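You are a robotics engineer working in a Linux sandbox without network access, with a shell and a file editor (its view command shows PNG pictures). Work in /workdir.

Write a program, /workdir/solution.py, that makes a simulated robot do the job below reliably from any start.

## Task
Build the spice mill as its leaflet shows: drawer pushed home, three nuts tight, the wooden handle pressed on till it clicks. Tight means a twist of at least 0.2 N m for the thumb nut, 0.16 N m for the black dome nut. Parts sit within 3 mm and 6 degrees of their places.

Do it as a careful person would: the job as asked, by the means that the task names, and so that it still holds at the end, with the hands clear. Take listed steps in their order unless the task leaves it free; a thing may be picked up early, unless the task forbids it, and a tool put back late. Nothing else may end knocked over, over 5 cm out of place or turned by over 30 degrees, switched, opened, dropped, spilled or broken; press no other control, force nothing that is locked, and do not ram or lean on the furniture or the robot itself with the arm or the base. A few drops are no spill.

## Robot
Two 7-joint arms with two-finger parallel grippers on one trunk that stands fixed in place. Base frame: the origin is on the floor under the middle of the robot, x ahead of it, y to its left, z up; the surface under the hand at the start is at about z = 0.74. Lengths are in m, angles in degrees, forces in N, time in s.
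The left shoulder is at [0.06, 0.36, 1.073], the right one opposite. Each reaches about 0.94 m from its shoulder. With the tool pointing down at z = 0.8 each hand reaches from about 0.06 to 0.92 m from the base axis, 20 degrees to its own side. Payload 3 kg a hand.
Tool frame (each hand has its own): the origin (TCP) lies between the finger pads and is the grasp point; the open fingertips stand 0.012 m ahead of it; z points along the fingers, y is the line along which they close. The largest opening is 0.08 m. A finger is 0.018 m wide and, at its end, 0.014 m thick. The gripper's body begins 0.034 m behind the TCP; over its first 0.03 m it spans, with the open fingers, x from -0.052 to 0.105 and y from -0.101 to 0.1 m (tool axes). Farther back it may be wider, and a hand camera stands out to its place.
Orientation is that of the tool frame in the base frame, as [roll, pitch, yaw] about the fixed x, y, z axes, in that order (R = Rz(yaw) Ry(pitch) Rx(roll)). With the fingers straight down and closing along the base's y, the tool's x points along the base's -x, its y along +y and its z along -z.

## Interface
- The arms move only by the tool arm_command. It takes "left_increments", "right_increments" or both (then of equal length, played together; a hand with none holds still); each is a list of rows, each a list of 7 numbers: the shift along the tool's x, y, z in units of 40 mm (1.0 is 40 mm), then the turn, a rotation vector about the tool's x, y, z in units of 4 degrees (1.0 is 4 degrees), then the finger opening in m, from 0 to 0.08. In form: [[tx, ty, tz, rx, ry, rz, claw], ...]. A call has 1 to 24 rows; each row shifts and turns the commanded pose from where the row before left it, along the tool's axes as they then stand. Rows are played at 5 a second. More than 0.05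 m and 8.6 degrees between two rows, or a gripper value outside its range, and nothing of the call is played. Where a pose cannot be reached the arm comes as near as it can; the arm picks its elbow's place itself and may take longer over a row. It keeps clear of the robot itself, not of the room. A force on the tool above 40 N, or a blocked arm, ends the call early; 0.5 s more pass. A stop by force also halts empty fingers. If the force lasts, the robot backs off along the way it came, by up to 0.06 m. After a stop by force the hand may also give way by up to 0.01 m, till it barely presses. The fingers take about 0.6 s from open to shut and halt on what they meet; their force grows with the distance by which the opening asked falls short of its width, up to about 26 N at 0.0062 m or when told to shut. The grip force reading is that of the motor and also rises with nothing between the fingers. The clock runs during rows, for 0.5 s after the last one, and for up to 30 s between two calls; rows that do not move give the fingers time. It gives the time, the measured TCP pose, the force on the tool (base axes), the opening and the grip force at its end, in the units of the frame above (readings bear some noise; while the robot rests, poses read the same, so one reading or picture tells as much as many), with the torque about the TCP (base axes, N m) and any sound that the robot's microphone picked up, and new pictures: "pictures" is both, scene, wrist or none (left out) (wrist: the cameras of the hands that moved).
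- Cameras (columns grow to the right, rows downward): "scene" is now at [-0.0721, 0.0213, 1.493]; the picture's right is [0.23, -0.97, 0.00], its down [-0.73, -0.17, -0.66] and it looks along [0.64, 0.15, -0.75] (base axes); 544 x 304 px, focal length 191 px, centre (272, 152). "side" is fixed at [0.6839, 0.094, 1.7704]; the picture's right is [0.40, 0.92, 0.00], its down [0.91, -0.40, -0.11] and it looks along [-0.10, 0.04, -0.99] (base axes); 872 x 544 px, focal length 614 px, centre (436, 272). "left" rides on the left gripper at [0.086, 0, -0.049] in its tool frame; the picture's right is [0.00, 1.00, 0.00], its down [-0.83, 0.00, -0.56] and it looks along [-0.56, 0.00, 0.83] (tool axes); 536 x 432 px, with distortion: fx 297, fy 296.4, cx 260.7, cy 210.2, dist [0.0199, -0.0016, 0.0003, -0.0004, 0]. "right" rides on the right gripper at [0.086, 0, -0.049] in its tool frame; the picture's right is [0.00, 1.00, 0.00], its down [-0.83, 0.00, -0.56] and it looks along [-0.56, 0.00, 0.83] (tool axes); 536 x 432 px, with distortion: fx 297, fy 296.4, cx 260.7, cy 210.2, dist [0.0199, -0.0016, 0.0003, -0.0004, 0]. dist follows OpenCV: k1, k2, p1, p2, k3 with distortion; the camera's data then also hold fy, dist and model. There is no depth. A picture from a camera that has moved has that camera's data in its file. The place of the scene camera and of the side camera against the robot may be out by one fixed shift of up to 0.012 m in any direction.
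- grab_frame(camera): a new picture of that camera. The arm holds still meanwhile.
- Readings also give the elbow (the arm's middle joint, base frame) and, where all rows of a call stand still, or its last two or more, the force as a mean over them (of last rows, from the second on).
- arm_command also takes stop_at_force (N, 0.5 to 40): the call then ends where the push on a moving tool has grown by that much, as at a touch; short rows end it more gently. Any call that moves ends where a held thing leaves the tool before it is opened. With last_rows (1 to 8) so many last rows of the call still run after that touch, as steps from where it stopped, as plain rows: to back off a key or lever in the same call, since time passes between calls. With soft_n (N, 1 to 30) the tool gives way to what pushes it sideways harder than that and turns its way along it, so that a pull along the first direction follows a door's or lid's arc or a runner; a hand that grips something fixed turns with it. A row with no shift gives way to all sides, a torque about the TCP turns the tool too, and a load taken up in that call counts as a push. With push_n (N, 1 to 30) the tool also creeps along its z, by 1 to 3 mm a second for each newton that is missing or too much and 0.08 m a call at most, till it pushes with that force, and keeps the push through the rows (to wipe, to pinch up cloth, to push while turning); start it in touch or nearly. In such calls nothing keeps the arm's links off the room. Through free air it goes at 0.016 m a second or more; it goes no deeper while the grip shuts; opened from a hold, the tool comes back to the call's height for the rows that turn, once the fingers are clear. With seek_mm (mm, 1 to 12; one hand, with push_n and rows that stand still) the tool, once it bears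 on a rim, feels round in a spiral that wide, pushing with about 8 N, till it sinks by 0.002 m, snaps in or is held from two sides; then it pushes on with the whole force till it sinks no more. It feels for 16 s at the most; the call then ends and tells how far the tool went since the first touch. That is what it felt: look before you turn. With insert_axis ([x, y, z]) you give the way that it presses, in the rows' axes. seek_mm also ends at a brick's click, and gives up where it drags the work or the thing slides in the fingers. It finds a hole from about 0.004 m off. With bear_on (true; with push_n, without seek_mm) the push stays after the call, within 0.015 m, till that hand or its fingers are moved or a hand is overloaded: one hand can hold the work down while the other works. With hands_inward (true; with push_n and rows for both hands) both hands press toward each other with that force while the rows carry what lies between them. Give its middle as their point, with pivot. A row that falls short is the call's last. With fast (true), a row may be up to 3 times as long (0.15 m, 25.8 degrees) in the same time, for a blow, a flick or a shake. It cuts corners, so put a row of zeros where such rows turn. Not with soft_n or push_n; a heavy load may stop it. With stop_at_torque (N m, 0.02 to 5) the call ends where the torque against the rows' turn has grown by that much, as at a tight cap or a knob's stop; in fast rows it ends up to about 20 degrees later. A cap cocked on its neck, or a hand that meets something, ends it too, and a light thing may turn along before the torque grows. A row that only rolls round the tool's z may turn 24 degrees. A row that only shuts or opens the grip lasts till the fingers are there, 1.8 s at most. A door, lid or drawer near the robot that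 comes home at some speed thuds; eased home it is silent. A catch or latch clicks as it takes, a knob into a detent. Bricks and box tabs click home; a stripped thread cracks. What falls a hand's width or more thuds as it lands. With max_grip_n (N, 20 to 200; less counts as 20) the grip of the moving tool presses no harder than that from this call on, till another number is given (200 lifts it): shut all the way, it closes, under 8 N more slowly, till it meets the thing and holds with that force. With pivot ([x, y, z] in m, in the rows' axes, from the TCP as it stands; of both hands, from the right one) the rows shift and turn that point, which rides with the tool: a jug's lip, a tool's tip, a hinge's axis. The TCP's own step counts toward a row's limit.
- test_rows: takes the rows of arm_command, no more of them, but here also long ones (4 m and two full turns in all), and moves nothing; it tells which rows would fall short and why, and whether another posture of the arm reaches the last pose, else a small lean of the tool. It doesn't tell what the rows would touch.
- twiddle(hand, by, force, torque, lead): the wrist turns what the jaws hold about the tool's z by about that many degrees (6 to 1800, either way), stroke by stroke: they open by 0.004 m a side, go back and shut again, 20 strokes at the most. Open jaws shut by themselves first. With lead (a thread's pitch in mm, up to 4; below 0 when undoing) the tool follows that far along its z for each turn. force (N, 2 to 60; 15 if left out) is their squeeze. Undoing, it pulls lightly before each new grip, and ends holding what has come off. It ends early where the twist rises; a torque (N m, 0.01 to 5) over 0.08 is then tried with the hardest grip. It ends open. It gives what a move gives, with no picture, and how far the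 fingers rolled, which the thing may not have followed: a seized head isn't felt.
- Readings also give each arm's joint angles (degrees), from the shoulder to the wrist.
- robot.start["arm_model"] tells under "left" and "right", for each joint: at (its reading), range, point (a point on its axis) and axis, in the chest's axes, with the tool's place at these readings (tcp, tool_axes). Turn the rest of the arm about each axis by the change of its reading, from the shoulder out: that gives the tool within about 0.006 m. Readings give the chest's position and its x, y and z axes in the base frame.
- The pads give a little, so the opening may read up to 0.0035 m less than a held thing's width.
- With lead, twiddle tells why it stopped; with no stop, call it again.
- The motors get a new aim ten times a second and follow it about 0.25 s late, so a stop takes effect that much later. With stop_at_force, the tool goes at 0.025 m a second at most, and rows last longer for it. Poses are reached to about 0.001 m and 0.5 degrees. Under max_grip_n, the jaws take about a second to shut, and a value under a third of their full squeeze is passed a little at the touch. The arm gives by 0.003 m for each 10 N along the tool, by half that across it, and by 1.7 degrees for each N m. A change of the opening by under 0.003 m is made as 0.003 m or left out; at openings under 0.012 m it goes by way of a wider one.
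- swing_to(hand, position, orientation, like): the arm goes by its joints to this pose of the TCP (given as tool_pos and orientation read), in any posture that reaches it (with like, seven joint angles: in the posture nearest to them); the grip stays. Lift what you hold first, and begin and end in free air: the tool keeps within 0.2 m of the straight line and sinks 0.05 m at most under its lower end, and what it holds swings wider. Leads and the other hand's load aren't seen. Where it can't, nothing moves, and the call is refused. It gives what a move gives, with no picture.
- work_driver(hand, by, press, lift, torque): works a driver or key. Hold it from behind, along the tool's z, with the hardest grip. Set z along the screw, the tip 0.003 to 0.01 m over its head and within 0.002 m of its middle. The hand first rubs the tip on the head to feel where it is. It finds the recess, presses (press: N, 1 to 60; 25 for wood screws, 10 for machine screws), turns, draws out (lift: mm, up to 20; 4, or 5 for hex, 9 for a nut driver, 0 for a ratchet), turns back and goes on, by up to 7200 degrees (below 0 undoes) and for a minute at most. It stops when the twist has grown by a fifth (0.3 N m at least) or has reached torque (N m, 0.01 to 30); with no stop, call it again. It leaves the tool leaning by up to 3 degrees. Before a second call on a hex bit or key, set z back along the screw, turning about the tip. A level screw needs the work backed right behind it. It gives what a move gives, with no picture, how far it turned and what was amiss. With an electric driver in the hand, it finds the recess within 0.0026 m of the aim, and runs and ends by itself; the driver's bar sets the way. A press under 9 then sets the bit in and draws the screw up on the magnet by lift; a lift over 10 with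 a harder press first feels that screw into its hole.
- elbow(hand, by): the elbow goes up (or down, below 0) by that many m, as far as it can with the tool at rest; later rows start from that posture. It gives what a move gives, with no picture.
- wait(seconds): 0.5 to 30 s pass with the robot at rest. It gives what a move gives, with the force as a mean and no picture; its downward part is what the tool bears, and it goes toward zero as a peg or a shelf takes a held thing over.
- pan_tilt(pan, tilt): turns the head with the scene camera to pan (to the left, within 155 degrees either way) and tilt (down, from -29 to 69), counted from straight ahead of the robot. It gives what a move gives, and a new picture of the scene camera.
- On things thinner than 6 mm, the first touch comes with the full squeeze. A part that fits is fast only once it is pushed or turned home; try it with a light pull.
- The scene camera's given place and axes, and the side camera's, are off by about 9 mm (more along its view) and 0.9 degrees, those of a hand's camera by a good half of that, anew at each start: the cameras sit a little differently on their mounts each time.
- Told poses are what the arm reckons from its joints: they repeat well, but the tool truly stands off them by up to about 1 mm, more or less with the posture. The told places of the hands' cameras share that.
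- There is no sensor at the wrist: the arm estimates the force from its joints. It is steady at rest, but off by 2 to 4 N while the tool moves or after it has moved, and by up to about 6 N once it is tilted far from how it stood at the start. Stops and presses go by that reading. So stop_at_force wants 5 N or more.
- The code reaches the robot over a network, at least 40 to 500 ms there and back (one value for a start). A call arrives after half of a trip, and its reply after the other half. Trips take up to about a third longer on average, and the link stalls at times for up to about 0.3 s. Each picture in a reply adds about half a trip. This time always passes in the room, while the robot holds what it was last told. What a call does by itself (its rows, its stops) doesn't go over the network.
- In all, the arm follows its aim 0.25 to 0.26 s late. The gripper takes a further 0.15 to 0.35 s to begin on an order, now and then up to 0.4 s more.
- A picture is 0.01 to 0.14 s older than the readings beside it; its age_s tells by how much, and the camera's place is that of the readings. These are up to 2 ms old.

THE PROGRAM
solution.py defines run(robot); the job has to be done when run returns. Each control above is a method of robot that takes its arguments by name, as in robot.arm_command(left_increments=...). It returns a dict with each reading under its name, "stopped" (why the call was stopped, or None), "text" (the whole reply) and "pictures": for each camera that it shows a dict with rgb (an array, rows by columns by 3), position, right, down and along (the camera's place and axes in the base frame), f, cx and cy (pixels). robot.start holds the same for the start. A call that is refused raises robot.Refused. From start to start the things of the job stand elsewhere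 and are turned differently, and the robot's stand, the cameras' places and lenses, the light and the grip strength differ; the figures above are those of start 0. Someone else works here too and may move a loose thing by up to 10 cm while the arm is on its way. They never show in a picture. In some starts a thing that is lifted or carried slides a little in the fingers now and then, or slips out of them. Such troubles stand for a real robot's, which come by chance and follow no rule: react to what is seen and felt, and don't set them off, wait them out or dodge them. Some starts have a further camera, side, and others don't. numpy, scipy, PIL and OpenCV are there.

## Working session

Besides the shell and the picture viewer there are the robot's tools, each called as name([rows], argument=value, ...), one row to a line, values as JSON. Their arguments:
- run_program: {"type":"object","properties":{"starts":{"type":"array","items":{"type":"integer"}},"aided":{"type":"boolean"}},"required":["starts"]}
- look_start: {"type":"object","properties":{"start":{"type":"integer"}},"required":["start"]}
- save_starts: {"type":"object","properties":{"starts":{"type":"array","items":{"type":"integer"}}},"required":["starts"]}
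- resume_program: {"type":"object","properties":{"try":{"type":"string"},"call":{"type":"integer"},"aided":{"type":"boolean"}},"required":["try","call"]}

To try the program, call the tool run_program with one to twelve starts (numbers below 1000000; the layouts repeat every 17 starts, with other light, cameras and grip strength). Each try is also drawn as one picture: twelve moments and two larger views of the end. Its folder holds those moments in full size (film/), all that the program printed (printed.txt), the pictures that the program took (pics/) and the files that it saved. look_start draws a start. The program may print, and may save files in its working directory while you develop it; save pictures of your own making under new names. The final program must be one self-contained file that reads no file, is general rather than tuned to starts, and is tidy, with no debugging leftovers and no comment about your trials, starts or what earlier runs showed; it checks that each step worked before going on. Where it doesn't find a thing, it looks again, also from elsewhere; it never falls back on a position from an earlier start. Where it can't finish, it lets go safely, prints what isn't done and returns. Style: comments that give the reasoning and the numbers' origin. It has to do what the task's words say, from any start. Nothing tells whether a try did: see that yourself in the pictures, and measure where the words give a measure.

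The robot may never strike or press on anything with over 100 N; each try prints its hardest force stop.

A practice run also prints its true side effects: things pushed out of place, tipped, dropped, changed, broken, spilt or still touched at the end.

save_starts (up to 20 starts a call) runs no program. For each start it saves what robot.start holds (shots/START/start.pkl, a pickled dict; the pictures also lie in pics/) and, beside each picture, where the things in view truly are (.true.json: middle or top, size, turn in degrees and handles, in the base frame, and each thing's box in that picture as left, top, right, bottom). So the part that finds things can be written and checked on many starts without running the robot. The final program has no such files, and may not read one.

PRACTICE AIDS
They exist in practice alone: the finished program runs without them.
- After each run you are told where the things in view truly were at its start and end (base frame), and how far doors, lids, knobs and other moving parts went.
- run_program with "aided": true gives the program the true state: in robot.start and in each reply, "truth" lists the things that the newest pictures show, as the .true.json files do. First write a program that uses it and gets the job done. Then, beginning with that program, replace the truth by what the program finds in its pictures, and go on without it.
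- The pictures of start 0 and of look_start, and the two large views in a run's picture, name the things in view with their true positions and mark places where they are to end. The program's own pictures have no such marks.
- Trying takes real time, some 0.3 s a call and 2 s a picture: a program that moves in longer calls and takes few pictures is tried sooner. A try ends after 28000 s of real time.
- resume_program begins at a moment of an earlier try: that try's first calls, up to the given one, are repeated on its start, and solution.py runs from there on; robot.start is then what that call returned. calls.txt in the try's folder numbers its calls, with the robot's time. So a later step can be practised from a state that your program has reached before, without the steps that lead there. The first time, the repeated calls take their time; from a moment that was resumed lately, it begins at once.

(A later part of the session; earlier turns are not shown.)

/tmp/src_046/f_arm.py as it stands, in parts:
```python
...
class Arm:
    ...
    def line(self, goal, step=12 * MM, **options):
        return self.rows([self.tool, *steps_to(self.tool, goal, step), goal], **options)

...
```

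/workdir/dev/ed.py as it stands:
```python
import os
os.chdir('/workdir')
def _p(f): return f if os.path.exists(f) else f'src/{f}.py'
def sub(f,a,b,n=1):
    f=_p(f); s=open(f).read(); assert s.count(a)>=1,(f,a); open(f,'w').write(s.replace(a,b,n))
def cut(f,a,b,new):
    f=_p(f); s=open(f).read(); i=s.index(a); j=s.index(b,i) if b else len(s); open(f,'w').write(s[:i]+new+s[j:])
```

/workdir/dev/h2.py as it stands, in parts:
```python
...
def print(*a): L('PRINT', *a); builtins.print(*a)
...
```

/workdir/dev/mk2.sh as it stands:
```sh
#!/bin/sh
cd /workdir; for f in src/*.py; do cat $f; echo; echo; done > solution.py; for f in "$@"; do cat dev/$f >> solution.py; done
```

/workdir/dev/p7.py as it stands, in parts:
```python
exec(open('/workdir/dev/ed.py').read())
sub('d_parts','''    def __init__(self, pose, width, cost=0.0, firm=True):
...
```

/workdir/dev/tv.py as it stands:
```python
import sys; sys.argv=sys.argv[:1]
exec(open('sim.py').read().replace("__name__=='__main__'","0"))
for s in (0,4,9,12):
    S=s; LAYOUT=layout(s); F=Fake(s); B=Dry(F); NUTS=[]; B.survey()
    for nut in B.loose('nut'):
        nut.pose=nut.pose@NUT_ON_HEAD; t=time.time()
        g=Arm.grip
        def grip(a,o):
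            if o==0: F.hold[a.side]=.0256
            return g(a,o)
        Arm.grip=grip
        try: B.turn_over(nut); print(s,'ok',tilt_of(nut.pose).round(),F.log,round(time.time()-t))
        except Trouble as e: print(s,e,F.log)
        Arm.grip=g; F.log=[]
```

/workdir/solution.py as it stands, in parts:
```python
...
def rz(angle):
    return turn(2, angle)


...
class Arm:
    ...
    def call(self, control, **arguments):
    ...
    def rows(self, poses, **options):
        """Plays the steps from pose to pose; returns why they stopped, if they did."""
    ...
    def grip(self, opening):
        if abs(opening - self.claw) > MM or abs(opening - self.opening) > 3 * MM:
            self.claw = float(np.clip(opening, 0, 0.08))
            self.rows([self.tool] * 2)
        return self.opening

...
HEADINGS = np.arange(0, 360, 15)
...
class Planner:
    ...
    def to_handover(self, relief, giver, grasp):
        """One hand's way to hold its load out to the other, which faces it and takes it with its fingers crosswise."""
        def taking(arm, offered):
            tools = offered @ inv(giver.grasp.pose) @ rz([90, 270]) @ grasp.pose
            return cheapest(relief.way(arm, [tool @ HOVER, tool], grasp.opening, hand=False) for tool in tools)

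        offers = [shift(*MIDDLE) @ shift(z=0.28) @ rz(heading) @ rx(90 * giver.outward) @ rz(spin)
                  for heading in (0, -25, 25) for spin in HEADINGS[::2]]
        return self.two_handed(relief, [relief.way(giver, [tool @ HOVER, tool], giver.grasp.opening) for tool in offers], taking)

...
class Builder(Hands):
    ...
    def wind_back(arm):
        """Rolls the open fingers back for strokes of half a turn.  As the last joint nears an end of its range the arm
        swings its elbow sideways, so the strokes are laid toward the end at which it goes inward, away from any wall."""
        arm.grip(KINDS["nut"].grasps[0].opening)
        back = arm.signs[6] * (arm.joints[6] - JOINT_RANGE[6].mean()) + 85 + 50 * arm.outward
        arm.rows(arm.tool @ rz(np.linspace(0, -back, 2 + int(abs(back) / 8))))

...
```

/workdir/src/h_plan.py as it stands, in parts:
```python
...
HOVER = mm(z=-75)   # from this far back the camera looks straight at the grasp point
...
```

```bash
cd /workdir; python3 - <<'EOF'
exec(open('/workdir/dev/ed.py').read())
sub('h_plan','for heading in (0, -25, 25) for spin in HEADINGS[::2]]','for heading in (0, -25, 25) for spin in HEADINGS[1::2]]')
EOF
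dev/mk2.sh; python3 -m pyflakes solution.py 2>&1 | head; for w in cached_property lru_cache wraps product least_squares Rotation; do echo $w $(grep -c "\b$w\b" solution.py); done; grep -n -i "open(\|pickle\|truth\|trial\|start 0\|debug" solution.py; python3 -c "import solution"; cd dev; timeout 200 python3 tv.py
```

```text
python3.13: No module named pyflakes
cached_property 9
lru_cache 2
wraps 2
product 16
least_squares 1
Rotation 7
729:    # A single view is a close one, where a millimetre is many pixels: it needs the most trials.
732:        trials = np.vstack([best, np.resize(best, (count, 6)) + breadth * SCATTER[:count]])
733:        merit = sum(each.support(change(trials) @ undo) for each in seen) / length - 0.004 * (trials ** 2).sum(1)
734:        best, count = trials[np.argsort(-merit)[:1 + count // 400]], max(300, count // 3)
0 ok 0.0 ['ASIDE nut [ 0.43 -0.01]'] 3
0 ok 0.0 ['ASIDE nut [0.4  0.07]'] 3
4 ok 0.0 ['ASIDE nut [ 0.67 -0.04]'] 3
4 ok 0.0 ['ASIDE nut [0.37 0.16]'] 2
9 ok 0.0 ['ASIDE nut [0.44 0.06]'] 3
9 ok 0.0 ['ASIDE nut [0.39 0.12]'] 2
12 ok 0.0 ['ASIDE nut [ 0.58 -0.03]'] 2
12 ok 0.0 ['ASIDE nut [0.36 0.  ]'] 2
```

```bash
cd /workdir; cat src/e_view.py src/e_wfit.py src/e_xfind.py
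```

```text
# ---------------------------------------------------------------------------
# Pictures.
# ---------------------------------------------------------------------------

def blur(picture, sigma):
    return cv2.GaussianBlur(picture, (0, 0), sigma)


def sample(picture, pixels, method=cv2.INTER_LINEAR):
    if not pixels.size:
        return np.zeros(pixels.shape[:-1] + picture.shape[2:])
    return cv2.remap(picture, pixels.astype(np.float32), None, method)


def warp(picture, homography, shape, method=cv2.INTER_LINEAR):
    return cv2.warpPerspective(picture, homography, shape[::-1], flags=method | cv2.WARP_INVERSE_MAP)


def likeness(colour, mean, spread):
    """From 0 to 1: how much a colour is that of a material rather than the table's."""
    own, table = (1 / (1 + (((colour - np.float32(m)) / np.float32(s)) ** 2).sum(-1) ** 2 / 25)
                  for m, s in ((mean, spread), BARE))
    return own * own / (own + table)


def doubled(normals):
    x, y = np.moveaxis(normals, -1, 0)
    return np.stack([x * x - y * y, 2 * x * y], -1)


CAMERA = mm(86, 0, -49) @ ry(-34.1) @ rz(90)   # in the tool's frame, as the task gives it
SURVEYED = (0.15, -0.6), (1.05, 0.75)   # corners of what the arms can reach and see


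class Grid:
    """Square cells on the table, rows along x and columns along y."""

    def __init__(self, low, high, cell):
        self.low, self.cell = np.array(low, float), cell
        self.shape = tuple(int(n) for n in np.ceil((np.array(high) - low) / cell))

    def index(self, points):
        cells = np.rint((points[..., :2] - self.low) / self.cell).astype(np.intp)
        return np.clip(cells[..., 0], 0, self.shape[0] - 1), np.clip(cells[..., 1], 0, self.shape[1] - 1)

    def points(self, rows, columns, z=TABLE):
        return np.stack(np.broadcast_arrays(self.low[0] + rows * self.cell, self.low[1] + columns * self.cell, z), -1)


class View:
    """A hand camera's picture, freed of distortion."""

    def __init__(self, picture, arm):
        axes = np.c_[picture["right"], picture["down"], picture["along"]]
        self.arm, self.told = arm, pose(picture["position"], Rotation.from_matrix(axes).as_matrix())
        # The told centre counts from the picture's corner, not from the first pixel's middle.
        self.lens = np.array([[picture["f"], 0, picture["cx"] - 0.5],
                              [0, picture.get("fy", picture["f"]), picture["cy"] - 0.5], [0, 0, 1]])
        rgb = np.ascontiguousarray(picture["rgb"], np.uint8)
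        maps = cv2.initUndistortRectifyMap(self.lens, np.array(picture.get("dist", [0] * 5), float), None,
                                           self.lens, rgb.shape[1::-1], cv2.CV_32FC1)
        self.rgb = cv2.remap(rgb, *maps, cv2.INTER_CUBIC, borderMode=cv2.BORDER_REPLICATE)
        self.clear = cv2.remap(np.ones(rgb.shape[:2], np.uint8), *maps, cv2.INTER_NEAREST)
        for box in fingers(round(arm.opening / MM)).solids:
            corners = self.project(np.array(list(product(*zip(box.low, box.high)))), inv(CAMERA @ arm.mount))
            cv2.fillConvexPoly(self.clear, cv2.convexHull(np.rint(corners).astype(np.int32)), 0)
        self.clear = cv2.erode(self.clear, np.ones((7, 7)), borderValue=0)

    @property
    def pose(self):
        return self.told @ self.arm.mount

    @property
    def eye(self):
        return self.pose[:3, 3]

    @property
    def log(self):
        """Logarithms of the brightness, of red to green and of blue to green."""
        r, g, b = np.log(cv2.split(blur(np.float32(self.rgb), 0.7) + 4))
        return np.dstack([(r + g + b) / 3, r - g, b - g])

    @cached_property
    def colour(self):
        """The same against the table's, which takes out exposure, colour cast and shade."""
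        colour = self.log - np.float32([0, *self.arm.cast])
        wood = norm(colour[..., 1:], axis=2) < 0.07
        colour[..., 0] -= np.median(colour[..., 0][wood] if wood.mean() > 0.02 else colour[..., 0])
        # Shade is lit by the table, so it is the warmer the darker it is.
        return colour + colour[..., :1] * np.float32([0, 0.14, -0.17])

    @cached_property
    def bare(self):
        """Pixels that have about the table's colour, in light or shade.  Some planks are warmer; paper is cooler."""
        light, red, blue = cv2.split(blur(self.colour, 2))
        return self.clear & (light > -1.5) & (np.hypot(red - 0.012, 0.6 * blue + 0.015) < 0.075 + 0.05 * np.clip(-light, 0, 1))

    @cached_property
    def ridges(self):
        """Edges as vectors of twice their normal's angle, about 1 long for faint and strong ones alike."""
        r, g, b = cv2.split(self.rgb / np.exp(np.float32([self.arm.cast[0], 0, self.arm.cast[1]])))
        light, xx, yy, xy = blur((r + g + b) / 3, 0.9), 0, 0, 0
        # Grain and shadows change the brightness alone, so a change of colour counts for more.
        for channel, least in (light, 0.015), (blur(r - g, 1.3), 0.003), (blur(b - g, 1.3), 0.005):
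            dx, dy = (cv2.Sobel(channel, -1, a, 1 - a, scale=1 / 8) for a in (1, 0))
            noise = 2 * np.median(dx * dx + dy * dy) + (least * light) ** 2
            xx, yy, xy = xx + dx * dx / noise, yy + dy * dy / noise, xy + dx * dy / noise
        return np.dstack([xx - yy, 2 * xy]) / (1.5 * blur(xx + yy, 2) + 3)[..., None]

    @cached_property
    def pattern(self):
        """Light and dark at half size, with the same contrast wherever there is any."""
        light = blur(self.log[..., 0], 1.5)[::2, ::2]
        light -= blur(light, 4)
        return light / np.sqrt(blur(light ** 2, 4) + 0.02 ** 2) * self.clear[::2, ::2]

    def shows(self, points):
        return sample(self.clear, self.project(points)[None], cv2.INTER_NEAREST)[0] > 0

    def project(self, points, into=None):
        p = apply(inv(self.pose) if into is None else into, points) @ self.lens.T
        return p[..., :2] / np.maximum(p[..., 2:], 1e-3)

    def plane(self, grid, z):
        """The homography from a grid's columns and rows at a height to the pixels."""
        return self.lens @ inv(self.pose)[:3] @ [[0, grid.cell, grid.low[0]], [grid.cell, 0, grid.low[1]], [0, 0, z], [0, 0, 1]]

    def from_above(self, picture, grid, z=TABLE, method=cv2.INTER_LINEAR):
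        """The picture as it falls on a level plane."""
        return warp(picture, self.plane(grid, z), grid.shape, method)


def calibrate(arm, views):
    """Finds how the camera sits on the hand: only then does the table's grain coincide in all views."""
    arm.cast = np.median([view.log[::2, ::2, 1:].copy() for view in views], (0, 1, 2))
    for cell, sigma in (6, 5), (4, 2.5), (2, 1), (2, 0.7):
        grid = Grid(*SURVEYED, cell * MM)
        light = [view.colour[..., 0] for view in views]
        grain = [np.tanh((blur(each, sigma) - blur(each, 3 * sigma)) / 0.15) for each in light]
        seen = np.array([view.from_above(cv2.erode(view.bare, np.ones((9, 9))), grid) for view in views], "f")
        seen *= seen.sum(0) > 1

        def misfit(mount):
            arm.mount = mount
            maps = np.array([view.from_above(each, grid) for view, each in zip(views, grain)])
            return seen * (maps - (seen * maps).sum(0) / np.maximum(seen.sum(0), 1))

        for _ in range(4):
            mount, steps = arm.mount, np.diag([0.5, 0.5, 0.5, 1.5, 1.5, 1.5]) * sigma * MM
            error = misfit(mount)
            # Patches that disagree are things of the table's colour standing on it.
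            unrest = blur((error ** 2).sum(0), 3) / (blur(seen.sum(0), 3) + 1e-6)
            weight = (seen / (1 + (unrest / np.median(unrest[seen.any(0)])) ** 2))[seen > 0]
            slopes = np.array([(misfit(mount @ twist(d)) - misfit(mount @ twist(-d)))[seen > 0] / 2 for d in steps])
            change = np.linalg.solve(slopes * weight @ slopes.T + 1e-6 * np.eye(6), -slopes * weight @ error[seen > 0])
            arm.mount = mount @ twist(change @ steps)
# ---------------------------------------------------------------------------
# Measuring: a thing's pose is changed until its edges lie on the pictures'.
# ---------------------------------------------------------------------------

def hidden(points, eye, things):
    """Which of the points the things hide from the eye."""
    covered = np.zeros(len(points), bool)
    for thing in things:
        p, e = np.split(apply(inv(thing.pose), np.vstack([points, eye])), [-1])
        way = unit(e - p) + 1e-9
        a, b = (thing.shape.low - p) / way, (thing.shape.high - p) / way
        enter, leave = np.maximum(np.minimum(a, b).max(1), 0.8 * MM), np.maximum(a, b).min(1)
        k = (enter < leave) & ~covered
        if k.any():
            depth = enter[k, None] + (leave - enter)[k, None] * np.linspace(0, 1, 32) ** 1.5
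            covered[k] = (thing.shape.distance(p[k, None] + depth[..., None] * way[k, None], 0.1 * MM) < -0.03 * MM).any(1)
    return covered


def edges_toward(thing, eye):
    """The thing's sharp edges and the rims of its curved faces: points, and steps along them."""
    curved = thing.shape.curved
    sight = unit(apply(inv(thing.pose), eye[None]) - curved[:, :3])
    along = np.cross(sight, curved[:, 3:])
    rim = np.abs((sight * curved[:, 3:]).sum(1)) < np.radians(3) * norm(along, axis=1)
    rows = np.vstack([thing.shape.edges, np.c_[curved[rim, :3], unit(along[rim])]])
    return np.c_[apply(thing.pose, rows[:, :3]), rows[:, 3:] @ thing.pose[:3, :3].T * thing.shape.step]


def skin_toward(thing, eye):
    """Points of the faces that are turned to the eye, and their colours' numbers."""
    skin = thing.shape.skin
    points = apply(thing.pose, skin[:, :3])
    facing = (unit(eye - points) * (skin[:, 3:6] @ thing.pose[:3, :3].T)).sum(1) > 0.4
    facing &= skin[:, 6] < len(COLOURS)
    return points[facing], skin[facing, 6].astype(int)


class Outline:
    """The edges of some things that a view should show."""

    def __init__(self, things, view, others):
        rows = np.vstack([edges_toward(thing, view.eye) for thing in things])
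        rows = rows[view.shows(rows[:, :3])]
        rows = rows[~hidden(rows[:, :3], view.eye, [*things, *others])]
        along = view.project(rows[:, :3] + rows[:, 3:]) - view.project(rows[:, :3])
        self.view, self.points, self.normals = view, rows[:, :3], unit(along[:, ::-1] * [1, -1])
        self.spacing = norm(along, axis=1)
        self.weights = np.minimum(self.spacing, 4)   # the pixels that each point stands for

    def strength(self, pixels, k=slice(None)):
        return (sample(self.view.ridges, pixels, cv2.INTER_CUBIC) * doubled(self.normals[k])).sum(-1)

    def support(self, changes):
        """The length of edge in the picture that each change of pose would explain."""
        every = 1 + len(self.points) // 150
        k = slice(None, None, every)
        pixels, now, normals = self.view.project(apply(changes, self.points[k])), self.view.project(self.points[k]), self.normals[k]
        # Edges that run side by side must not all claim one strong edge of the picture.
        across, along = (np.abs(((now - now[:, None]) * way[:, None]).sum(-1)) for way in (normals, normals[:, ::-1] * [1, -1]))
        i, j = np.nonzero((np.abs(normals @ normals.T) > 0.97) & (along < every * self.spacing[k] / 2) & (across > 3) & (across < 30))
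        crowd = 1 + (np.abs(((pixels[:, j] - pixels[:, i]) * normals[i]).sum(-1)) < 2) @ np.eye(len(now), dtype=np.float32)[i]
        return every * (np.clip(self.strength(pixels, k), 0, 1) / crowd) @ self.weights[k]

    def offsets(self, pixels, reach):
        """How far along each normal the picture's edge lies, and how clear it is."""
        steps = np.arange(-reach, reach + 0.1, 0.25)[:, None]
        strength = self.strength(pixels + steps[..., None] * self.normals)
        best = np.argmax(strength * np.exp(-0.5 * (steps / reach) ** 2), 0)
        peak = np.take_along_axis(strength, best[None], 0)[0]
        return steps[best, 0], np.clip(peak - 0.15, 0, 0.7) * (np.abs(steps[best, 0]) < reach)


SCATTER = np.random.default_rng(0).normal(size=(7500, 6))


def fit(things, views, doubt, others=(), frame=None):
    """Moves the things as one onto their edges.  `doubt` is how far off they may be along and
    about the axes, in mm and degrees: those of `frame`, or else level ones through their middle."""
    frame = shift(*things[0].middle) if frame is None else frame
    scale = np.r_[np.multiply(doubt[:3], MM), np.radians(doubt[3:])]
    poses, x = [thing.pose for thing in things], np.zeros(6)

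    def change(x):
        return frame @ twist(x * scale) @ inv(frame)

    def outlines():
        for thing, T in zip(things, poses):
            thing.pose = change(x) @ T
        return [each for each in (Outline(things, view, others) for view in views) if len(each.points)], inv(change(x))

    seen, undo = outlines()
    if not seen:
        return
    length = sum(each.weights.sum() for each in seen)
    # A single view is a close one, where a millimetre is many pixels: it needs the most trials.
    best, count = x[None], len(SCATTER) // len(views) ** 2
    for breadth in 1.6 if len(views) == 1 else 1, 0.4, 0.15:
        trials = np.vstack([best, np.resize(best, (count, 6)) + breadth * SCATTER[:count]])
        merit = sum(each.support(change(trials) @ undo) for each in seen) / length - 0.004 * (trials ** 2).sum(1)
        best, count = trials[np.argsort(-merit)[:1 + count // 400]], max(300, count // 3)
    x = best[0]
    seen, undo = outlines()
    for reach in 3, 2.5, 2, 1.5, 1.5:
        normal, pull = np.eye(6), -x
        nudged = change(x + np.vstack([np.zeros(6), 0.01 * np.eye(6)])) @ undo
        for each in seen:
            pixels = each.view.project(apply(nudged, each.points))
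            slopes = ((pixels[1:] - pixels[0]) * each.normals).sum(-1) / 0.01
            offset, clarity = each.offsets(pixels[0], reach)
            # About ten pixels of an edge make one measurement that is good to a pixel.
            weight = each.weights * clarity / 5 / (1 + (2 * offset / reach) ** 2)
            normal, pull = normal + slopes * weight @ slopes.T, pull + slopes * weight @ offset
        x = x + np.linalg.solve(normal, pull)
    for thing, T in zip(things, poses):
        thing.pose = change(x) @ T
    first = things[0]
    if tilt_of(first.pose) < 8 and first.middle[2] - first.shape.middle[2] < TABLE + 2.5 * MM and len(things) == 1:
        # What is all but flat on the table is flat.
        first.pose = shift(*first.middle[:2], TABLE) @ rz(yaw_of(first.pose)) @ shift(*-first.shape.middle[:2])


CONVINCING = 0.2   # parts score 0.3 to 0.8; knots, shadows and print stay under this


def evidence(things, views, others=(), trust=0.0):
    """From 0 to 1: how well the views bear out the things' edges and each of their colours.  Shade
    falsifies colours from close by, so for what is expected some of that is taken on trust."""
    edge, length, alike, count = 0, 0, np.zeros(len(COLOURS)), np.zeros(len(COLOURS))
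    for view in views:
        outline = Outline(things, view, others)
        edge, length = edge + outline.support(np.eye(4)[None])[0], length + outline.weights.sum()
        points, colours = map(np.concatenate, zip(*(skin_toward(thing, view.eye) for thing in things)))
        seen = view.shows(points) & ~hidden(points, view.eye, [*things, *others])
        means, spreads = np.array(list(COLOURS.values()))[colours[seen]].swapaxes(0, 1)
        np.add.at(alike, colours[seen], likeness(sample(view.colour, view.project(points[seen])[None])[0], means, spreads))
        np.add.at(count, colours[seen], 1)
    weight = np.minimum(count, 20 * len(views))   # a small knob tells as much as a long wall
    return edge / (length + 30) * (trust + (1 - trust) * weight @ (alike / np.maximum(count, 1)) / (weight.sum() + 1))


END_WALL = np.array(list(product([72], (-38, -10, 10, 38), (18, 24, 30)))) * MM


def openness(end, views, others):
    """Votes that the case is open at the end to which this pose's x points.  The opening shows
    the grey floor between walnut walls; the closed end is as red in the middle as at its sides."""
    points, votes = apply(end, END_WALL), 0
    for view in views:
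        facing = unit(view.eye - points.mean(0)) @ end[:3, 0]
        if facing > 0.33 and view.shows(points).all() and not hidden(points, view.eye, others).any():
            red = np.median(sample(blur(view.colour, 1), view.project(points)[None])[0, :, 1].reshape(4, 3), 1)
            votes += facing * np.sign(red[[0, 3]].mean() - red[1:3].mean() - 0.18)
    return votes
# ---------------------------------------------------------------------------
# Finding.  The views are laid over each other on level planes; a thing's edges
# and colours coincide only on the plane at their own height.
# ---------------------------------------------------------------------------

def remembered(method):
    """Keeps a method's results for as long as its object lives."""
    @wraps(method)
    def recall(self, *key):
        memory = vars(self).setdefault(method.__name__ + "_memory", {})
        if key not in memory:
            memory[key] = method(self, *key)
        return memory[key]
    return recall


def some(rows, number):
    return np.random.default_rng(0).permutation(rows)[:number]


def disc(radius):
    return (np.hypot(*np.ogrid[-int(radius):int(radius) + 1, -int(radius):int(radius) + 1]) <= radius).astype(np.uint8)


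def heights(things, grid):
    """How far the things rise above the table in each cell."""
    top = np.zeros(grid.shape, np.float32)
    for thing in things:
        points = apply(thing.pose, thing.shape.dust)
        np.maximum.at(top, grid.index(points), (points[:, 2] - TABLE).astype(np.float32))
    return top


def overlap(a, b, depth=2 * MM):
    """Whether two things cannot both be where they are thought to be."""
    if norm(a.middle - b.middle) > a.shape.radius + b.shape.radius:
        return False
    small, large = sorted((a, b), key=lambda thing: thing.shape.radius)
    points = apply(inv(large.pose) @ small.pose, small.shape.skin[:, :3])
    return (large.shape.distance(points, MM) < -depth).mean() > 0.05


def nearest_views(views, thing, number=5):
    views = [view for view in views if view.shows(thing.middle[None])[0]]
    return sorted(views, key=lambda view: norm(view.eye - thing.middle))[:number]


def swivelled(thing):
    """From above, the heading of a small part on its side or of a leaning spindle does not show: so all are tried."""
    hub, tilt = apply(thing.pose, np.array([[0, 0, 12 * MM]]))[0], tilt_of(thing.pose)
    hides = not thing.kind.period and 20 < tilt < 160 and (tilt < 45 or thing.shape.radius < 0.025)
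    return [Thing(thing.kind, shift(*hub) @ rz(turn) @ shift(*-hub) @ thing.pose) for turn in range(0, 360, 24 if hides else 360)]


def template(kind, rest):
    """What shows of a part from above: its edges, its colours, a ring of table round it, and a narrow halo at half its height."""
    thing, eye = Thing(kind, rest), np.array([0, 0, 5.0])
    edges, (skin, colours) = edges_toward(thing, eye), skin_toward(thing, eye)
    edges = edges[(np.abs(unit(edges[:, 3:])[:, 2]) < 0.5) & ~hidden(edges[:, :3], eye, [thing])]
    skin = np.c_[skin, colours][~hidden(skin, eye, [thing])]
    ring = np.mgrid[-0.1:0.1:4 * MM, -0.1:0.1:4 * MM, :1].reshape(3, -1).T
    gap = norm(ring[:, None, :2] - apply(rest, kind.shape.skin[:, :3])[:, :2], axis=2).min(1)
    return (some(edges, 80), np.vstack([some(skin[skin[:, 3] == n], 24) for n in set(colours)]),
            some(ring[(gap > 7 * MM) & (gap < 16 * MM)], 32), some(ring[(gap > 5 * MM) & (gap < 9 * MM)], 32) + [0, 0, thing.middle[2]])


class Finder:
    LEVEL, WAYS, RIM = 4 * MM, 8, 56   # between planes; edge directions; cells round the grid

    def __init__(self, views, rests, table):
        self.views, self.rests, self.grid = views, rests, Grid((0.2, -0.4), (1, 0.7), 2 * MM)
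        self.open = cv2.erode(np.uint8(table), disc(4))[GRID.index(self.grid.points(*np.indices(self.grid.shape)))]
        self.bare = self.total([view.bare for view in views], 0) > 0.25 * self.count(0)

    @remembered
    def marks(self, view, feature):
        """Where a view shows a material, or an edge whose normal has a certain direction on the table."""
        if feature in COLOURS:
            marks = likeness(view.colour, *COLOURS[feature])
        else:
            angle = 2 * np.radians(yaw_of(view.pose) - feature * 180 / self.WAYS)
            marks = np.clip(view.ridges @ np.float32([np.cos(angle), np.sin(angle)]), 0, 1)
        return (255 * marks * view.clear).astype(np.uint8)

    def total(self, pictures, level):
        return sum(view.from_above(picture, self.grid, TABLE + level * self.LEVEL).astype(np.float32)
                   for view, picture in zip(self.views, pictures))

    @remembered
    def count(self, level):
        return self.total([view.clear for view in self.views], level) + 0.5

    @remembered
    def layer(self, level, feature):
        mean = self.total([self.marks(view, feature) for view in self.views], level) / self.count(level)
        return np.pad(mean.astype(np.uint8), self.RIM)

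    def agreement(self, points, features, layer):
        """For each cell, the mean of the features at these points round it."""
        rows, columns = self.grid.shape
        total = np.zeros(self.grid.shape, np.uint16)
        cells = np.rint(points / [self.grid.cell, self.grid.cell, self.LEVEL]).astype(int) + [self.RIM, self.RIM, 0]
        for (i, j, level), feature in zip(cells, features):
            total += layer(level, feature)[i:i + rows, j:j + columns]
        return total.astype(np.float32) / (255 * len(points))

    def guesses(self, kind, rest, covered):
        """The likeliest poses of a part in one way of lying, each with its merit and the bareness round it."""
        edges, skin, ring, halo = template(kind, rest)
        bare = np.pad(255 * np.uint16(self.bare | cv2.dilate(covered, disc(7))), self.RIM)
        period = 360 if 1 < tilt_of(rest) < 179 else kind.period or 1
        best, best_yaw, best_alone = np.zeros((3, *self.grid.shape), np.float32)
        for yaw in np.arange(0, period, np.degrees(4 * MM / kind.shape.radius)):
            T, ways = rz(yaw), np.degrees(np.arctan2(edges[:, 4], edges[:, 3])) + yaw + 90
            # What looks like a part on the leaflet, the wall or another thing has no bare table
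            # round it, and its colour goes on beyond its outline.
            alone = np.clip(3 * self.agreement(apply(T, ring), ring, lambda *_: bare) - 1.25, 0.1, 1)
            alone *= np.clip(1.5 - 2.3 * self.agreement(apply(T, halo), [kind.shape.matt[0].colour] * len(halo), self.layer), 0.1, 1)
            merit = (alone * self.agreement(apply(T, edges[:, :3]), np.rint(ways * self.WAYS / 180) % self.WAYS, self.layer)
                     * self.agreement(apply(T, skin[:, :3]), [list(COLOURS)[int(n)] for n in skin[:, 3]], self.layer))
            better = merit > best
            best[better], best_yaw[better], best_alone[better] = merit[better], yaw, alone[better]
        best[cv2.dilate(covered, disc(2)) > 0] = 0
        if any(rest is T for T in kind.tumbles):   # the leaflet's margin looks much like a spindle on its side
            best *= self.open
        for _ in range(16):
            i, j = np.unravel_index(np.argmax(best), best.shape)
            yield best[i, j], best_alone[i, j], Thing(kind, shift(*self.grid.points(i, j)) @ rz(best_yaw[i, j]) @ rest)
            cv2.circle(best, (int(j), int(i)), 6, 0, -1)

    def find(self, kind, taken):
        """The candidate that the views bear out best and that is none of the things taken, or None."""
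        covered, rests = np.uint8(heights(taken, self.grid) > 0), self.rests(kind)
        ranked = [(rank, *guess) for rest in rests for rank, guess in enumerate(self.guesses(kind, rest, covered))]
        merits = sorted((merit for _, merit, _, _ in ranked), reverse=True)[:24]
        # Merits do not compare well between the ways of lying, so the best two of each way get a closer look in any case.
        guesses = [max(((alone * evidence([thing], nearest_views(self.views, thing, 3), taken), alone, thing)
                        for thing in swivelled(guess)), key=lambda guess: guess[0])
                   for rank, merit, alone, guess in ranked
                   if (rank < 2 or merit >= max(merits[-1], 0.4 * merits[0])) and not any(overlap(guess, other, 4 * MM) for other in taken)]
        best, found = kind.least, None
        for _, alone, thing in sorted(guesses, key=lambda guess: -guess[0])[:3 + len(rests)]:
            views = nearest_views(self.views, thing)
            fit([thing], views, thing.doubt, taken)
            merit = alone * evidence([thing], views, taken)
            if merit > best and not any(overlap(thing, other) for other in taken):
                best, found = merit, thing
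        return found
```

run_program(starts=[50,53], aided=false)

```text
start 50: the program ran to its end; ended at 868 s after 303 calls; force stops 0; side effects: none; picture: runs/047_start50/film.png
truly, at the start (base frame, m): mill case middle [0.634, 0.225, 0.802], turned 96.0 degrees; mill drawer middle [0.475, -0.093, 0.758], turned -179.0 degrees; grinding ring middle [0.713, 0.024, 0.751], turned -176.0 degrees; mill spindle middle [0.438, 0.159, 0.792], turned 162.0 degrees; copper hopper middle [0.437, 0.035, 0.76], turned -90.0 degrees; bridge bar middle [0.668, -0.137, 0.758], turned -60.0 degrees; nylon washer middle [0.752, -0.053, 0.756], turned -60.0 degrees; steel collar middle [0.499, 0.153, 0.748], turned -101.0 degrees; red crank middle [0.763, 0.195, 0.766], turned 76.0 degrees; thumb nut middle [0.75, 0.307, 0.747], turned -142.0 degrees; thumb nut middle [0.76, 0.179, 0.747], turned 108.0 degrees; black dome nut middle [0.668, 0.485, 0.751], turned 41.0 degrees; wooden crank handle middle [0.611, 0.056, 0.753], turned -100.0 degrees; spindle holder middle [0.505, 0.35, 0.749], turned -90.0 degrees; brass post middle [0.5, -0.319, 0.787], turned -90.0 degrees; mill parts rest middle [0.715, -0.109, 0.747], turned -60.0 degrees
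truly, at the end (base frame, m): mill case middle [0.584, 0.242, 0.802], turned -105.0 degrees; mill drawer middle [0.576, 0.213, 0.77], turned -105.0 degrees; grinding ring middle [0.583, 0.242, 0.807], turned -115.0 degrees; mill spindle middle [0.584, 0.243, 0.843], turned 177.0 degrees; copper hopper middle [0.584, 0.242, 0.824], turned -89.0 degrees; bridge bar middle [0.584, 0.243, 0.849], turned -105.0 degrees; nylon washer middle [0.752, -0.053, 0.756], turned -60.0 degrees; steel collar middle [0.499, 0.153, 0.748], turned -101.0 degrees; red crank middle [0.419, -0.003, 0.751], turned 28.0 degrees; thumb nut middle [0.568, 0.182, 0.86], turned -159.0 degrees; thumb nut middle [0.6, 0.303, 0.86], turned 121.0 degrees; black dome nut middle [0.668, 0.485, 0.751], turned 41.0 degrees; wooden crank handle middle [0.611, 0.056, 0.753], turned -100.0 degrees; spindle holder middle [0.505, 0.35, 0.749], turned -90.0 degrees; spice mill leaflet middle [0.917, 0.199, 0.873], turned -89.0 degrees; brass post middle [0.5, -0.363, 0.787], turned -90.0 degrees
Attempt 1 at the nut failed: no nut is in sight.
Attempt 2 at the nut failed: the hand was stopped while turning the nut: the arm was blocked (forearm on something outside); the commanded pose is now the measured one.
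Attempt 3 at the nut failed: the left arm fell short of its aim: stopped in row 2 (left hand): the arm was blocked (forearm on something outside); the commanded pose is now the measured one.
Attempt 4 at the nut failed: the left arm fell short of its aim: stopped in row 2 (left hand): the arm was blocked (forearm on something outside); the commanded pose is now the measured one.
Attempt 5 at the nut failed: the left arm fell short of its aim: stopped in row 2 (left hand): the arm was blocked; the commanded pose is now the measured one.
Attempt 6 at the nut failed: the left arm fell short of its aim: stopped in row 2 (left hand): the arm was blocked; the commanded pose is now the measured one.
The left arm stays where it is: the left arm fell short of its aim: stopped in row 2 (left hand): the arm was blocked; the commanded pose is now the measured one.
Not done: nut, washer, collar, crank, dome, handle

start 53: the program ran to its end; ended at 1493 s after 611 calls; force stops 1, the hardest at 40 N; side effects: none; picture: runs/047_start53/film.png
truly, at the start (base frame, m): mill case middle [0.48, 0.229, 0.802], turned -69.0 degrees; mill drawer middle [0.401, 0.021, 0.758], turned 156.0 degrees; grinding ring middle [0.664, 0.179, 0.751], turned -7.0 degrees; mill spindle middle [0.555, 0.477, 0.792], turned -56.0 degrees; copper hopper middle [0.84, 0.546, 0.76], turned -19.0 degrees; bridge bar middle [0.651, -0.005, 0.758], turned -104.0 degrees; nylon washer middle [0.77, -0.003, 0.756], turned -104.0 degrees; steel collar middle [0.737, 0.497, 0.748], turned 134.0 degrees; red crank middle [0.731, -0.083, 0.761], turned -104.0 degrees; thumb nut middle [0.669, 0.495, 0.747], turned -137.0 degrees; thumb nut middle [0.598, 0.162, 0.747], turned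 46.0 degrees; black dome nut middle [0.899, 0.429, 0.751], turned -152.0 degrees; wooden crank handle middle [0.651, 0.245, 0.753], turned -162.0 degrees; spindle holder middle [0.596, 0.443, 0.749], turned -103.0 degrees; brass post middle [0.55, -0.219, 0.787], turned -90.0 degrees
truly, at the end (base frame, m): mill case middle [0.478, 0.229, 0.802], turned -70.0 degrees; mill drawer middle [0.489, 0.2, 0.77], turned -70.0 degrees; grinding ring middle [0.478, 0.229, 0.807], turned -2.0 degrees; mill spindle middle [0.478, 0.229, 0.843], turned -75.0 degrees; copper hopper middle [0.478, 0.229, 0.824], turned 62.0 degrees; bridge bar middle [0.478, 0.23, 0.849], turned 110.0 degrees; nylon washer middle [0.478, 0.229, 0.855], turned 20.0 degrees; steel collar middle [0.478, 0.229, 0.865], turned 106.0 degrees; red crank middle [0.491, 0.193, 0.883], turned -70.0 degrees; thumb nut middle [0.457, 0.288, 0.86], turned 178.0 degrees; thumb nut middle [0.5, 0.17, 0.86], turned 34.0 degrees; black dome nut middle [0.478, 0.229, 0.894], turned -19.0 degrees; wooden crank handle middle [0.506, 0.152, 0.895], turned -69.0 degrees; brass post middle [0.55, -0.351, 0.787], turned -90.0 degrees; brass post middle [0.55, -0.307, 0.787], turned -90.0 degrees
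Attempt 1 at the dome failed: the dome does not go on.
The mill is built.
```

View /workdir/runs/047_start50/film.png

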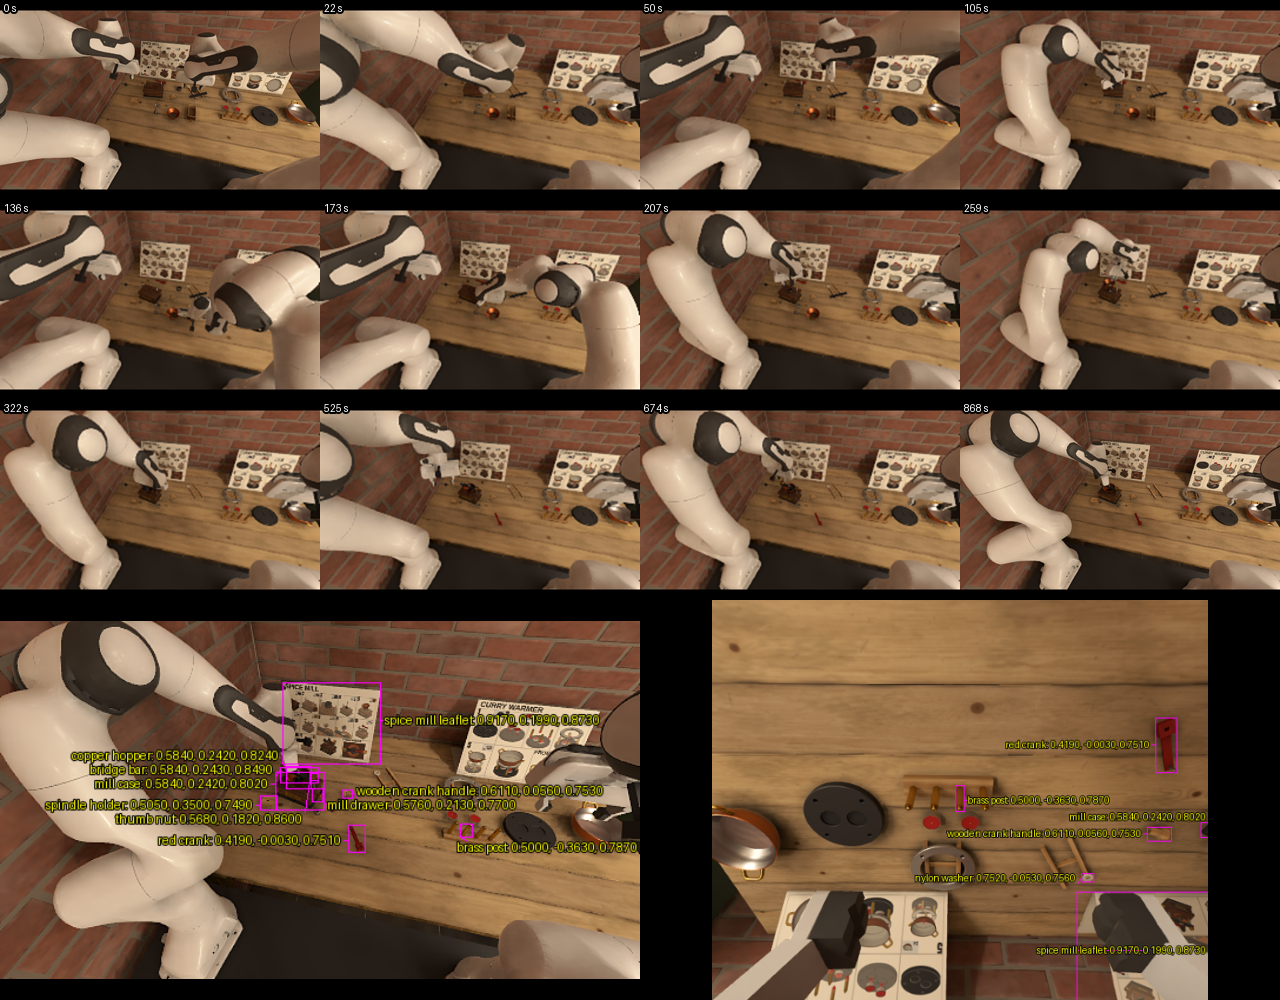

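```bash
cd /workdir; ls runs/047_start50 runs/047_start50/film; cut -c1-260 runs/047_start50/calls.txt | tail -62
```

```text
runs/047_start50:
calls.txt
film
film.png
pics
printed.txt
solution.py

runs/047_start50/film:
00_0s.png
01_22s.png
02_50s.png
03_105s.png
04_136s.png
05_173s.png
06_207s.png
07_259s.png
08_322s.png
09_525s.png
10_674s.png
11_868s.png
242 574.0 s swing_to
243 574.1 s grab_frame
244 606.8 s swing_to
245 610.7 s swing_to
246 610.8 s grab_frame
247 615.3 s swing_to
248 616.3 s swing_to
249 616.4 s grab_frame
250 618.0 s arm_command
251 620.4 s swing_to
252 620.5 s grab_frame
253 627.6 s swing_to
254 628.8 s arm_command
255 628.9 s grab_frame
256 630.6 s arm_command
257 634.2 s arm_command
258 635.5 s arm_command
259 637.1 s arm_command
260 639.5 s swing_to
261 640.4 s swing_to
262 640.5 s grab_frame
263 642.4 s arm_command
264 644.0 s arm_command
265 645.0 s arm_command
266 646.0 s arm_command
267 647.5 s arm_command
268 648.5 s arm_command
269 649.7 s arm_command
270 651.0 s arm_command
271 652.0 s arm_command
272 653.0 s arm_command
273 654.2 s arm_command
274 655.2 s arm_command
275 656.3 s arm_command
276 657.6 s arm_command
277 658.6 s arm_command
278 659.6 s arm_command
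279 661.0 s arm_command
280 662.0 s arm_command
281 663.0 s arm_command
282 664.8 s arm_command
283 666.0 s arm_command
284 668.3 s arm_command
285 668.4 s grab_frame
286 671.7 s swing_to
287 671.8 s grab_frame
288 674.3 s arm_command
289 677.3 s arm_command
290 680.5 s arm_command
291 744.5 s twiddle
292 745.5 s arm_command
293 750.8 s arm_command
294 815.3 s twiddle
295 816.3 s arm_command
296 821.5 s arm_command
297 840.6 s twiddle
298 841.8 s arm_command
299 842.7 s arm_command
300 849.0 s arm_command
301 856.4 s arm_command
302 862.8 s arm_command
303 867.8 s arm_command
```

```bash
cd /workdir; cp solution.py /tmp/final_047.py; cat > dev/x1.py <<'EOF'
def run(robot):
    a=Arm(robot,'left')
    def P(tag): print(tag,np.round(a.joints).astype(int).tolist(),np.round(a.reading['left_elbow'],3).tolist(),a.reading.get('fingers rolled',''),round(a.reading['t']),str(a.reading.get('stopped') or '')[:70])
    a.claw=a.opening
    P('start')
    Builder.wind_back(a); P('wound')
    for by in (170,170,360):
        a.call('twiddle',hand='left',by=by,lead=1,force=30,torque=.3); P(f'tw{by}')
        if by==360: print(a.reading['text'][:400])
        Builder.wind_back(a); P('wound')
    a.call('elbow',hand='left',by=0.1); P('elbow')
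    a.rows([a.tool]*10); P('still')
    a.grip(.0366)
    for d in (-40,-40,40,40,40,40,40,40,40,-40,-40,-40,-40,-40):
        a.rows(a.tool@rz(np.linspace(0,d,6))); P(f'roll{d}')
    a.call('elbow',hand='left',by=0.1); P('elbow')
    a.call('elbow',hand='left',by=-0.02); P('elbow-')
    a.call('elbow',hand='left',by=0.1); P('elbow')
EOF
dev/mk2.sh x1.py
```

```text
(no output)
```

resume_program(try="047_start50", call=289)

```text
start 50: the program ran to its end; ended at 767 s after 29 calls; force stops 0; side effects: none; picture: runs/048_start50/film.png
truly, at the start (base frame, m): mill case middle [0.634, 0.225, 0.802], turned 96.0 degrees; mill drawer middle [0.475, -0.093, 0.758], turned -179.0 degrees; grinding ring middle [0.713, 0.024, 0.751], turned -176.0 degrees; mill spindle middle [0.438, 0.159, 0.792], turned 162.0 degrees; copper hopper middle [0.437, 0.035, 0.76], turned -90.0 degrees; bridge bar middle [0.668, -0.137, 0.758], turned -60.0 degrees; nylon washer middle [0.752, -0.053, 0.756], turned -60.0 degrees; steel collar middle [0.499, 0.153, 0.748], turned -101.0 degrees; red crank middle [0.763, 0.195, 0.766], turned 76.0 degrees; thumb nut middle [0.75, 0.307, 0.747], turned -142.0 degrees; thumb nut middle [0.76, 0.179, 0.747], turned 108.0 degrees; black dome nut middle [0.668, 0.485, 0.751], turned 41.0 degrees; wooden crank handle middle [0.611, 0.056, 0.753], turned -100.0 degrees; spindle holder middle [0.505, 0.35, 0.749], turned -90.0 degrees; brass post middle [0.5, -0.319, 0.787], turned -90.0 degrees; mill parts rest middle [0.715, -0.109, 0.747], turned -60.0 degrees
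truly, at the end (base frame, m): mill case middle [0.584, 0.243, 0.802], turned -105.0 degrees; mill drawer middle [0.576, 0.213, 0.77], turned -105.0 degrees; grinding ring middle [0.583, 0.243, 0.807], turned -115.0 degrees; mill spindle middle [0.584, 0.243, 0.843], turned 177.0 degrees; copper hopper middle [0.584, 0.243, 0.824], turned -89.0 degrees; bridge bar middle [0.584, 0.243, 0.849], turned -105.0 degrees; nylon washer middle [0.752, -0.053, 0.756], turned -60.0 degrees; steel collar middle [0.499, 0.153, 0.748], turned -101.0 degrees; red crank middle [0.419, -0.003, 0.751], turned 28.0 degrees; thumb nut middle [0.568, 0.182, 0.86], turned -159.0 degrees; thumb nut middle [0.6, 0.303, 0.865], turned 159.0 degrees; black dome nut middle [0.668, 0.485, 0.751], turned 41.0 degrees; wooden crank handle middle [0.611, 0.056, 0.753], turned -100.0 degrees; spindle holder middle [0.505, 0.35, 0.749], turned -90.0 degrees; spice mill leaflet middle [0.917, 0.199, 0.873], turned -89.0 degrees; brass post middle [0.5, -0.363, 0.787], turned -90.0 degrees
start [4, 17, 2, 129, -1, 35, -8] [0.23, 0.345, 1.351]  677 
wound [19, 17, -12, 129, 7, 35, 84] [0.227, 0.322, 1.351]  680 
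tw170 [-7, 17, 13, 128, -6, 35, -76] [0.232, 0.363, 1.351] 170.0 689 
wound [18, 17, -12, 128, 7, 35, 81] [0.228, 0.324, 1.351]  695 
tw170 [-8, 18, 14, 128, -7, 35, -80] [0.233, 0.365, 1.35] 170.0 703 
wound [18, 17, -11, 129, 6, 35, 81] [0.228, 0.324, 1.351]  709 
tw360 [-11, 18, 17, 128, -9, 35, -89] [0.233, 0.37, 1.35] 360.0 729 
t: 729.1
left_tool_pos: [0.6007, 0.3036, 0.8731]
left_orientation: [-179.8, 0.2, 78.9]
left_contact_force: [1.7, -0.2, -0.7]
left_mean force: [1.7, -0.31, -0.78]
left_ft_torque: [-0.09, 0.33, -0.13]
left_gripper_width: 0.0409
left_finger_force: 0.1
left_joint angles: [-11.3, 17.9, 16.9, 128.5, -8.7, 34.9, -89.1]
left_elbow: [0.2329, 0.37, 1.3502]
right_tool_pos: [0.2998, -0.3604, 1.1497]
right_ori
wound [16, 17, -10, 128, 6, 35, 80] [0.229, 0.326, 1.35]  736 
elbow [16, 17, -10, 128, 6, 35, 80] [0.229, 0.326, 1.35]  736 
still [16, 17, -10, 128, 6, 35, 80] [0.229, 0.326, 1.35]  739 
roll-40 [22, 18, -16, 129, 9, 35, 118] [0.227, 0.316, 1.35]  740 
roll-40 [80, 73, -84, 122, 78, 77, 118] [0.191, 0.073, 1.156]  743 
roll40 [80, 70, -83, 122, 77, 74, 79] [0.192, 0.077, 1.169]  745 
roll40 [80, 68, -82, 122, 75, 72, 40] [0.192, 0.082, 1.182]  747 
roll40 [79, 64, -80, 122, 72, 69, 0] [0.194, 0.09, 1.198]  749 
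roll40 [78, 60, -78, 123, 69, 66, -39] [0.195, 0.099, 1.216]  750 
roll40 [77, 55, -76, 123, 65, 62, -77] [0.198, 0.113, 1.236]  752 
roll40 [76, 51, -73, 124, 62, 58, -116] [0.2, 0.126, 1.253]  753 
roll40 [74, 46, -70, 124, 57, 54, -153] [0.204, 0.146, 1.274]  755 
roll-40 [76, 51, -73, 124, 62, 58, -115] [0.2, 0.126, 1.253]  757 
roll-40 [78, 56, -76, 123, 66, 62, -77] [0.197, 0.11, 1.232]  758 
roll-40 [79, 61, -78, 123, 70, 66, -39] [0.194, 0.097, 1.213]  760 
roll-40 [79, 64, -80, 123, 72, 69, 0] [0.193, 0.089, 1.198]  762 
roll-40 [80, 68, -82, 123, 75, 72, 40] [0.192, 0.081, 1.181]  763 
elbow [73, 44, -69, 124, 56, 52, 48] [0.204, 0.152, 1.279]  764 
elbow- [75, 49, -72, 124, 60, 56, 45] [0.201, 0.134, 1.262]  766 
elbow [40, 20, -34, 128, 19, 36, 70] [0.224, 0.282, 1.345]  767
```

```bash
cd /workdir; cat > dev/x1.py <<'EOF'
def run(robot):
    a=Arm(robot,'left')
    def P(tag): print(tag,np.round(a.joints).astype(int).tolist(),np.round(a.reading['left_elbow'],3).tolist(),a.reading.get('fingers rolled',''),round(a.reading['t']),str(a.reading.get('stopped') or '')[:70])
    a.claw=a.opening
    P('start')
    for by in (1080,1080,900):
        Builder.wind_back(a); P('wound')
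        a.call('twiddle',hand='left',by=by,lead=1,force=30,torque=.3); P(f'tw{by}')
    a.grip(.0366); P('open')
    for k in range(3):
        a.call('elbow',hand='left',by=0.1); P('elbow')
    a.rows(a.tool@rz(np.linspace(0,-60,9))); P('roll-60')
    a.line(a.tool@HOVER); P('up')
EOF
dev/mk2.sh x1.py
```

```text
(no output)
```

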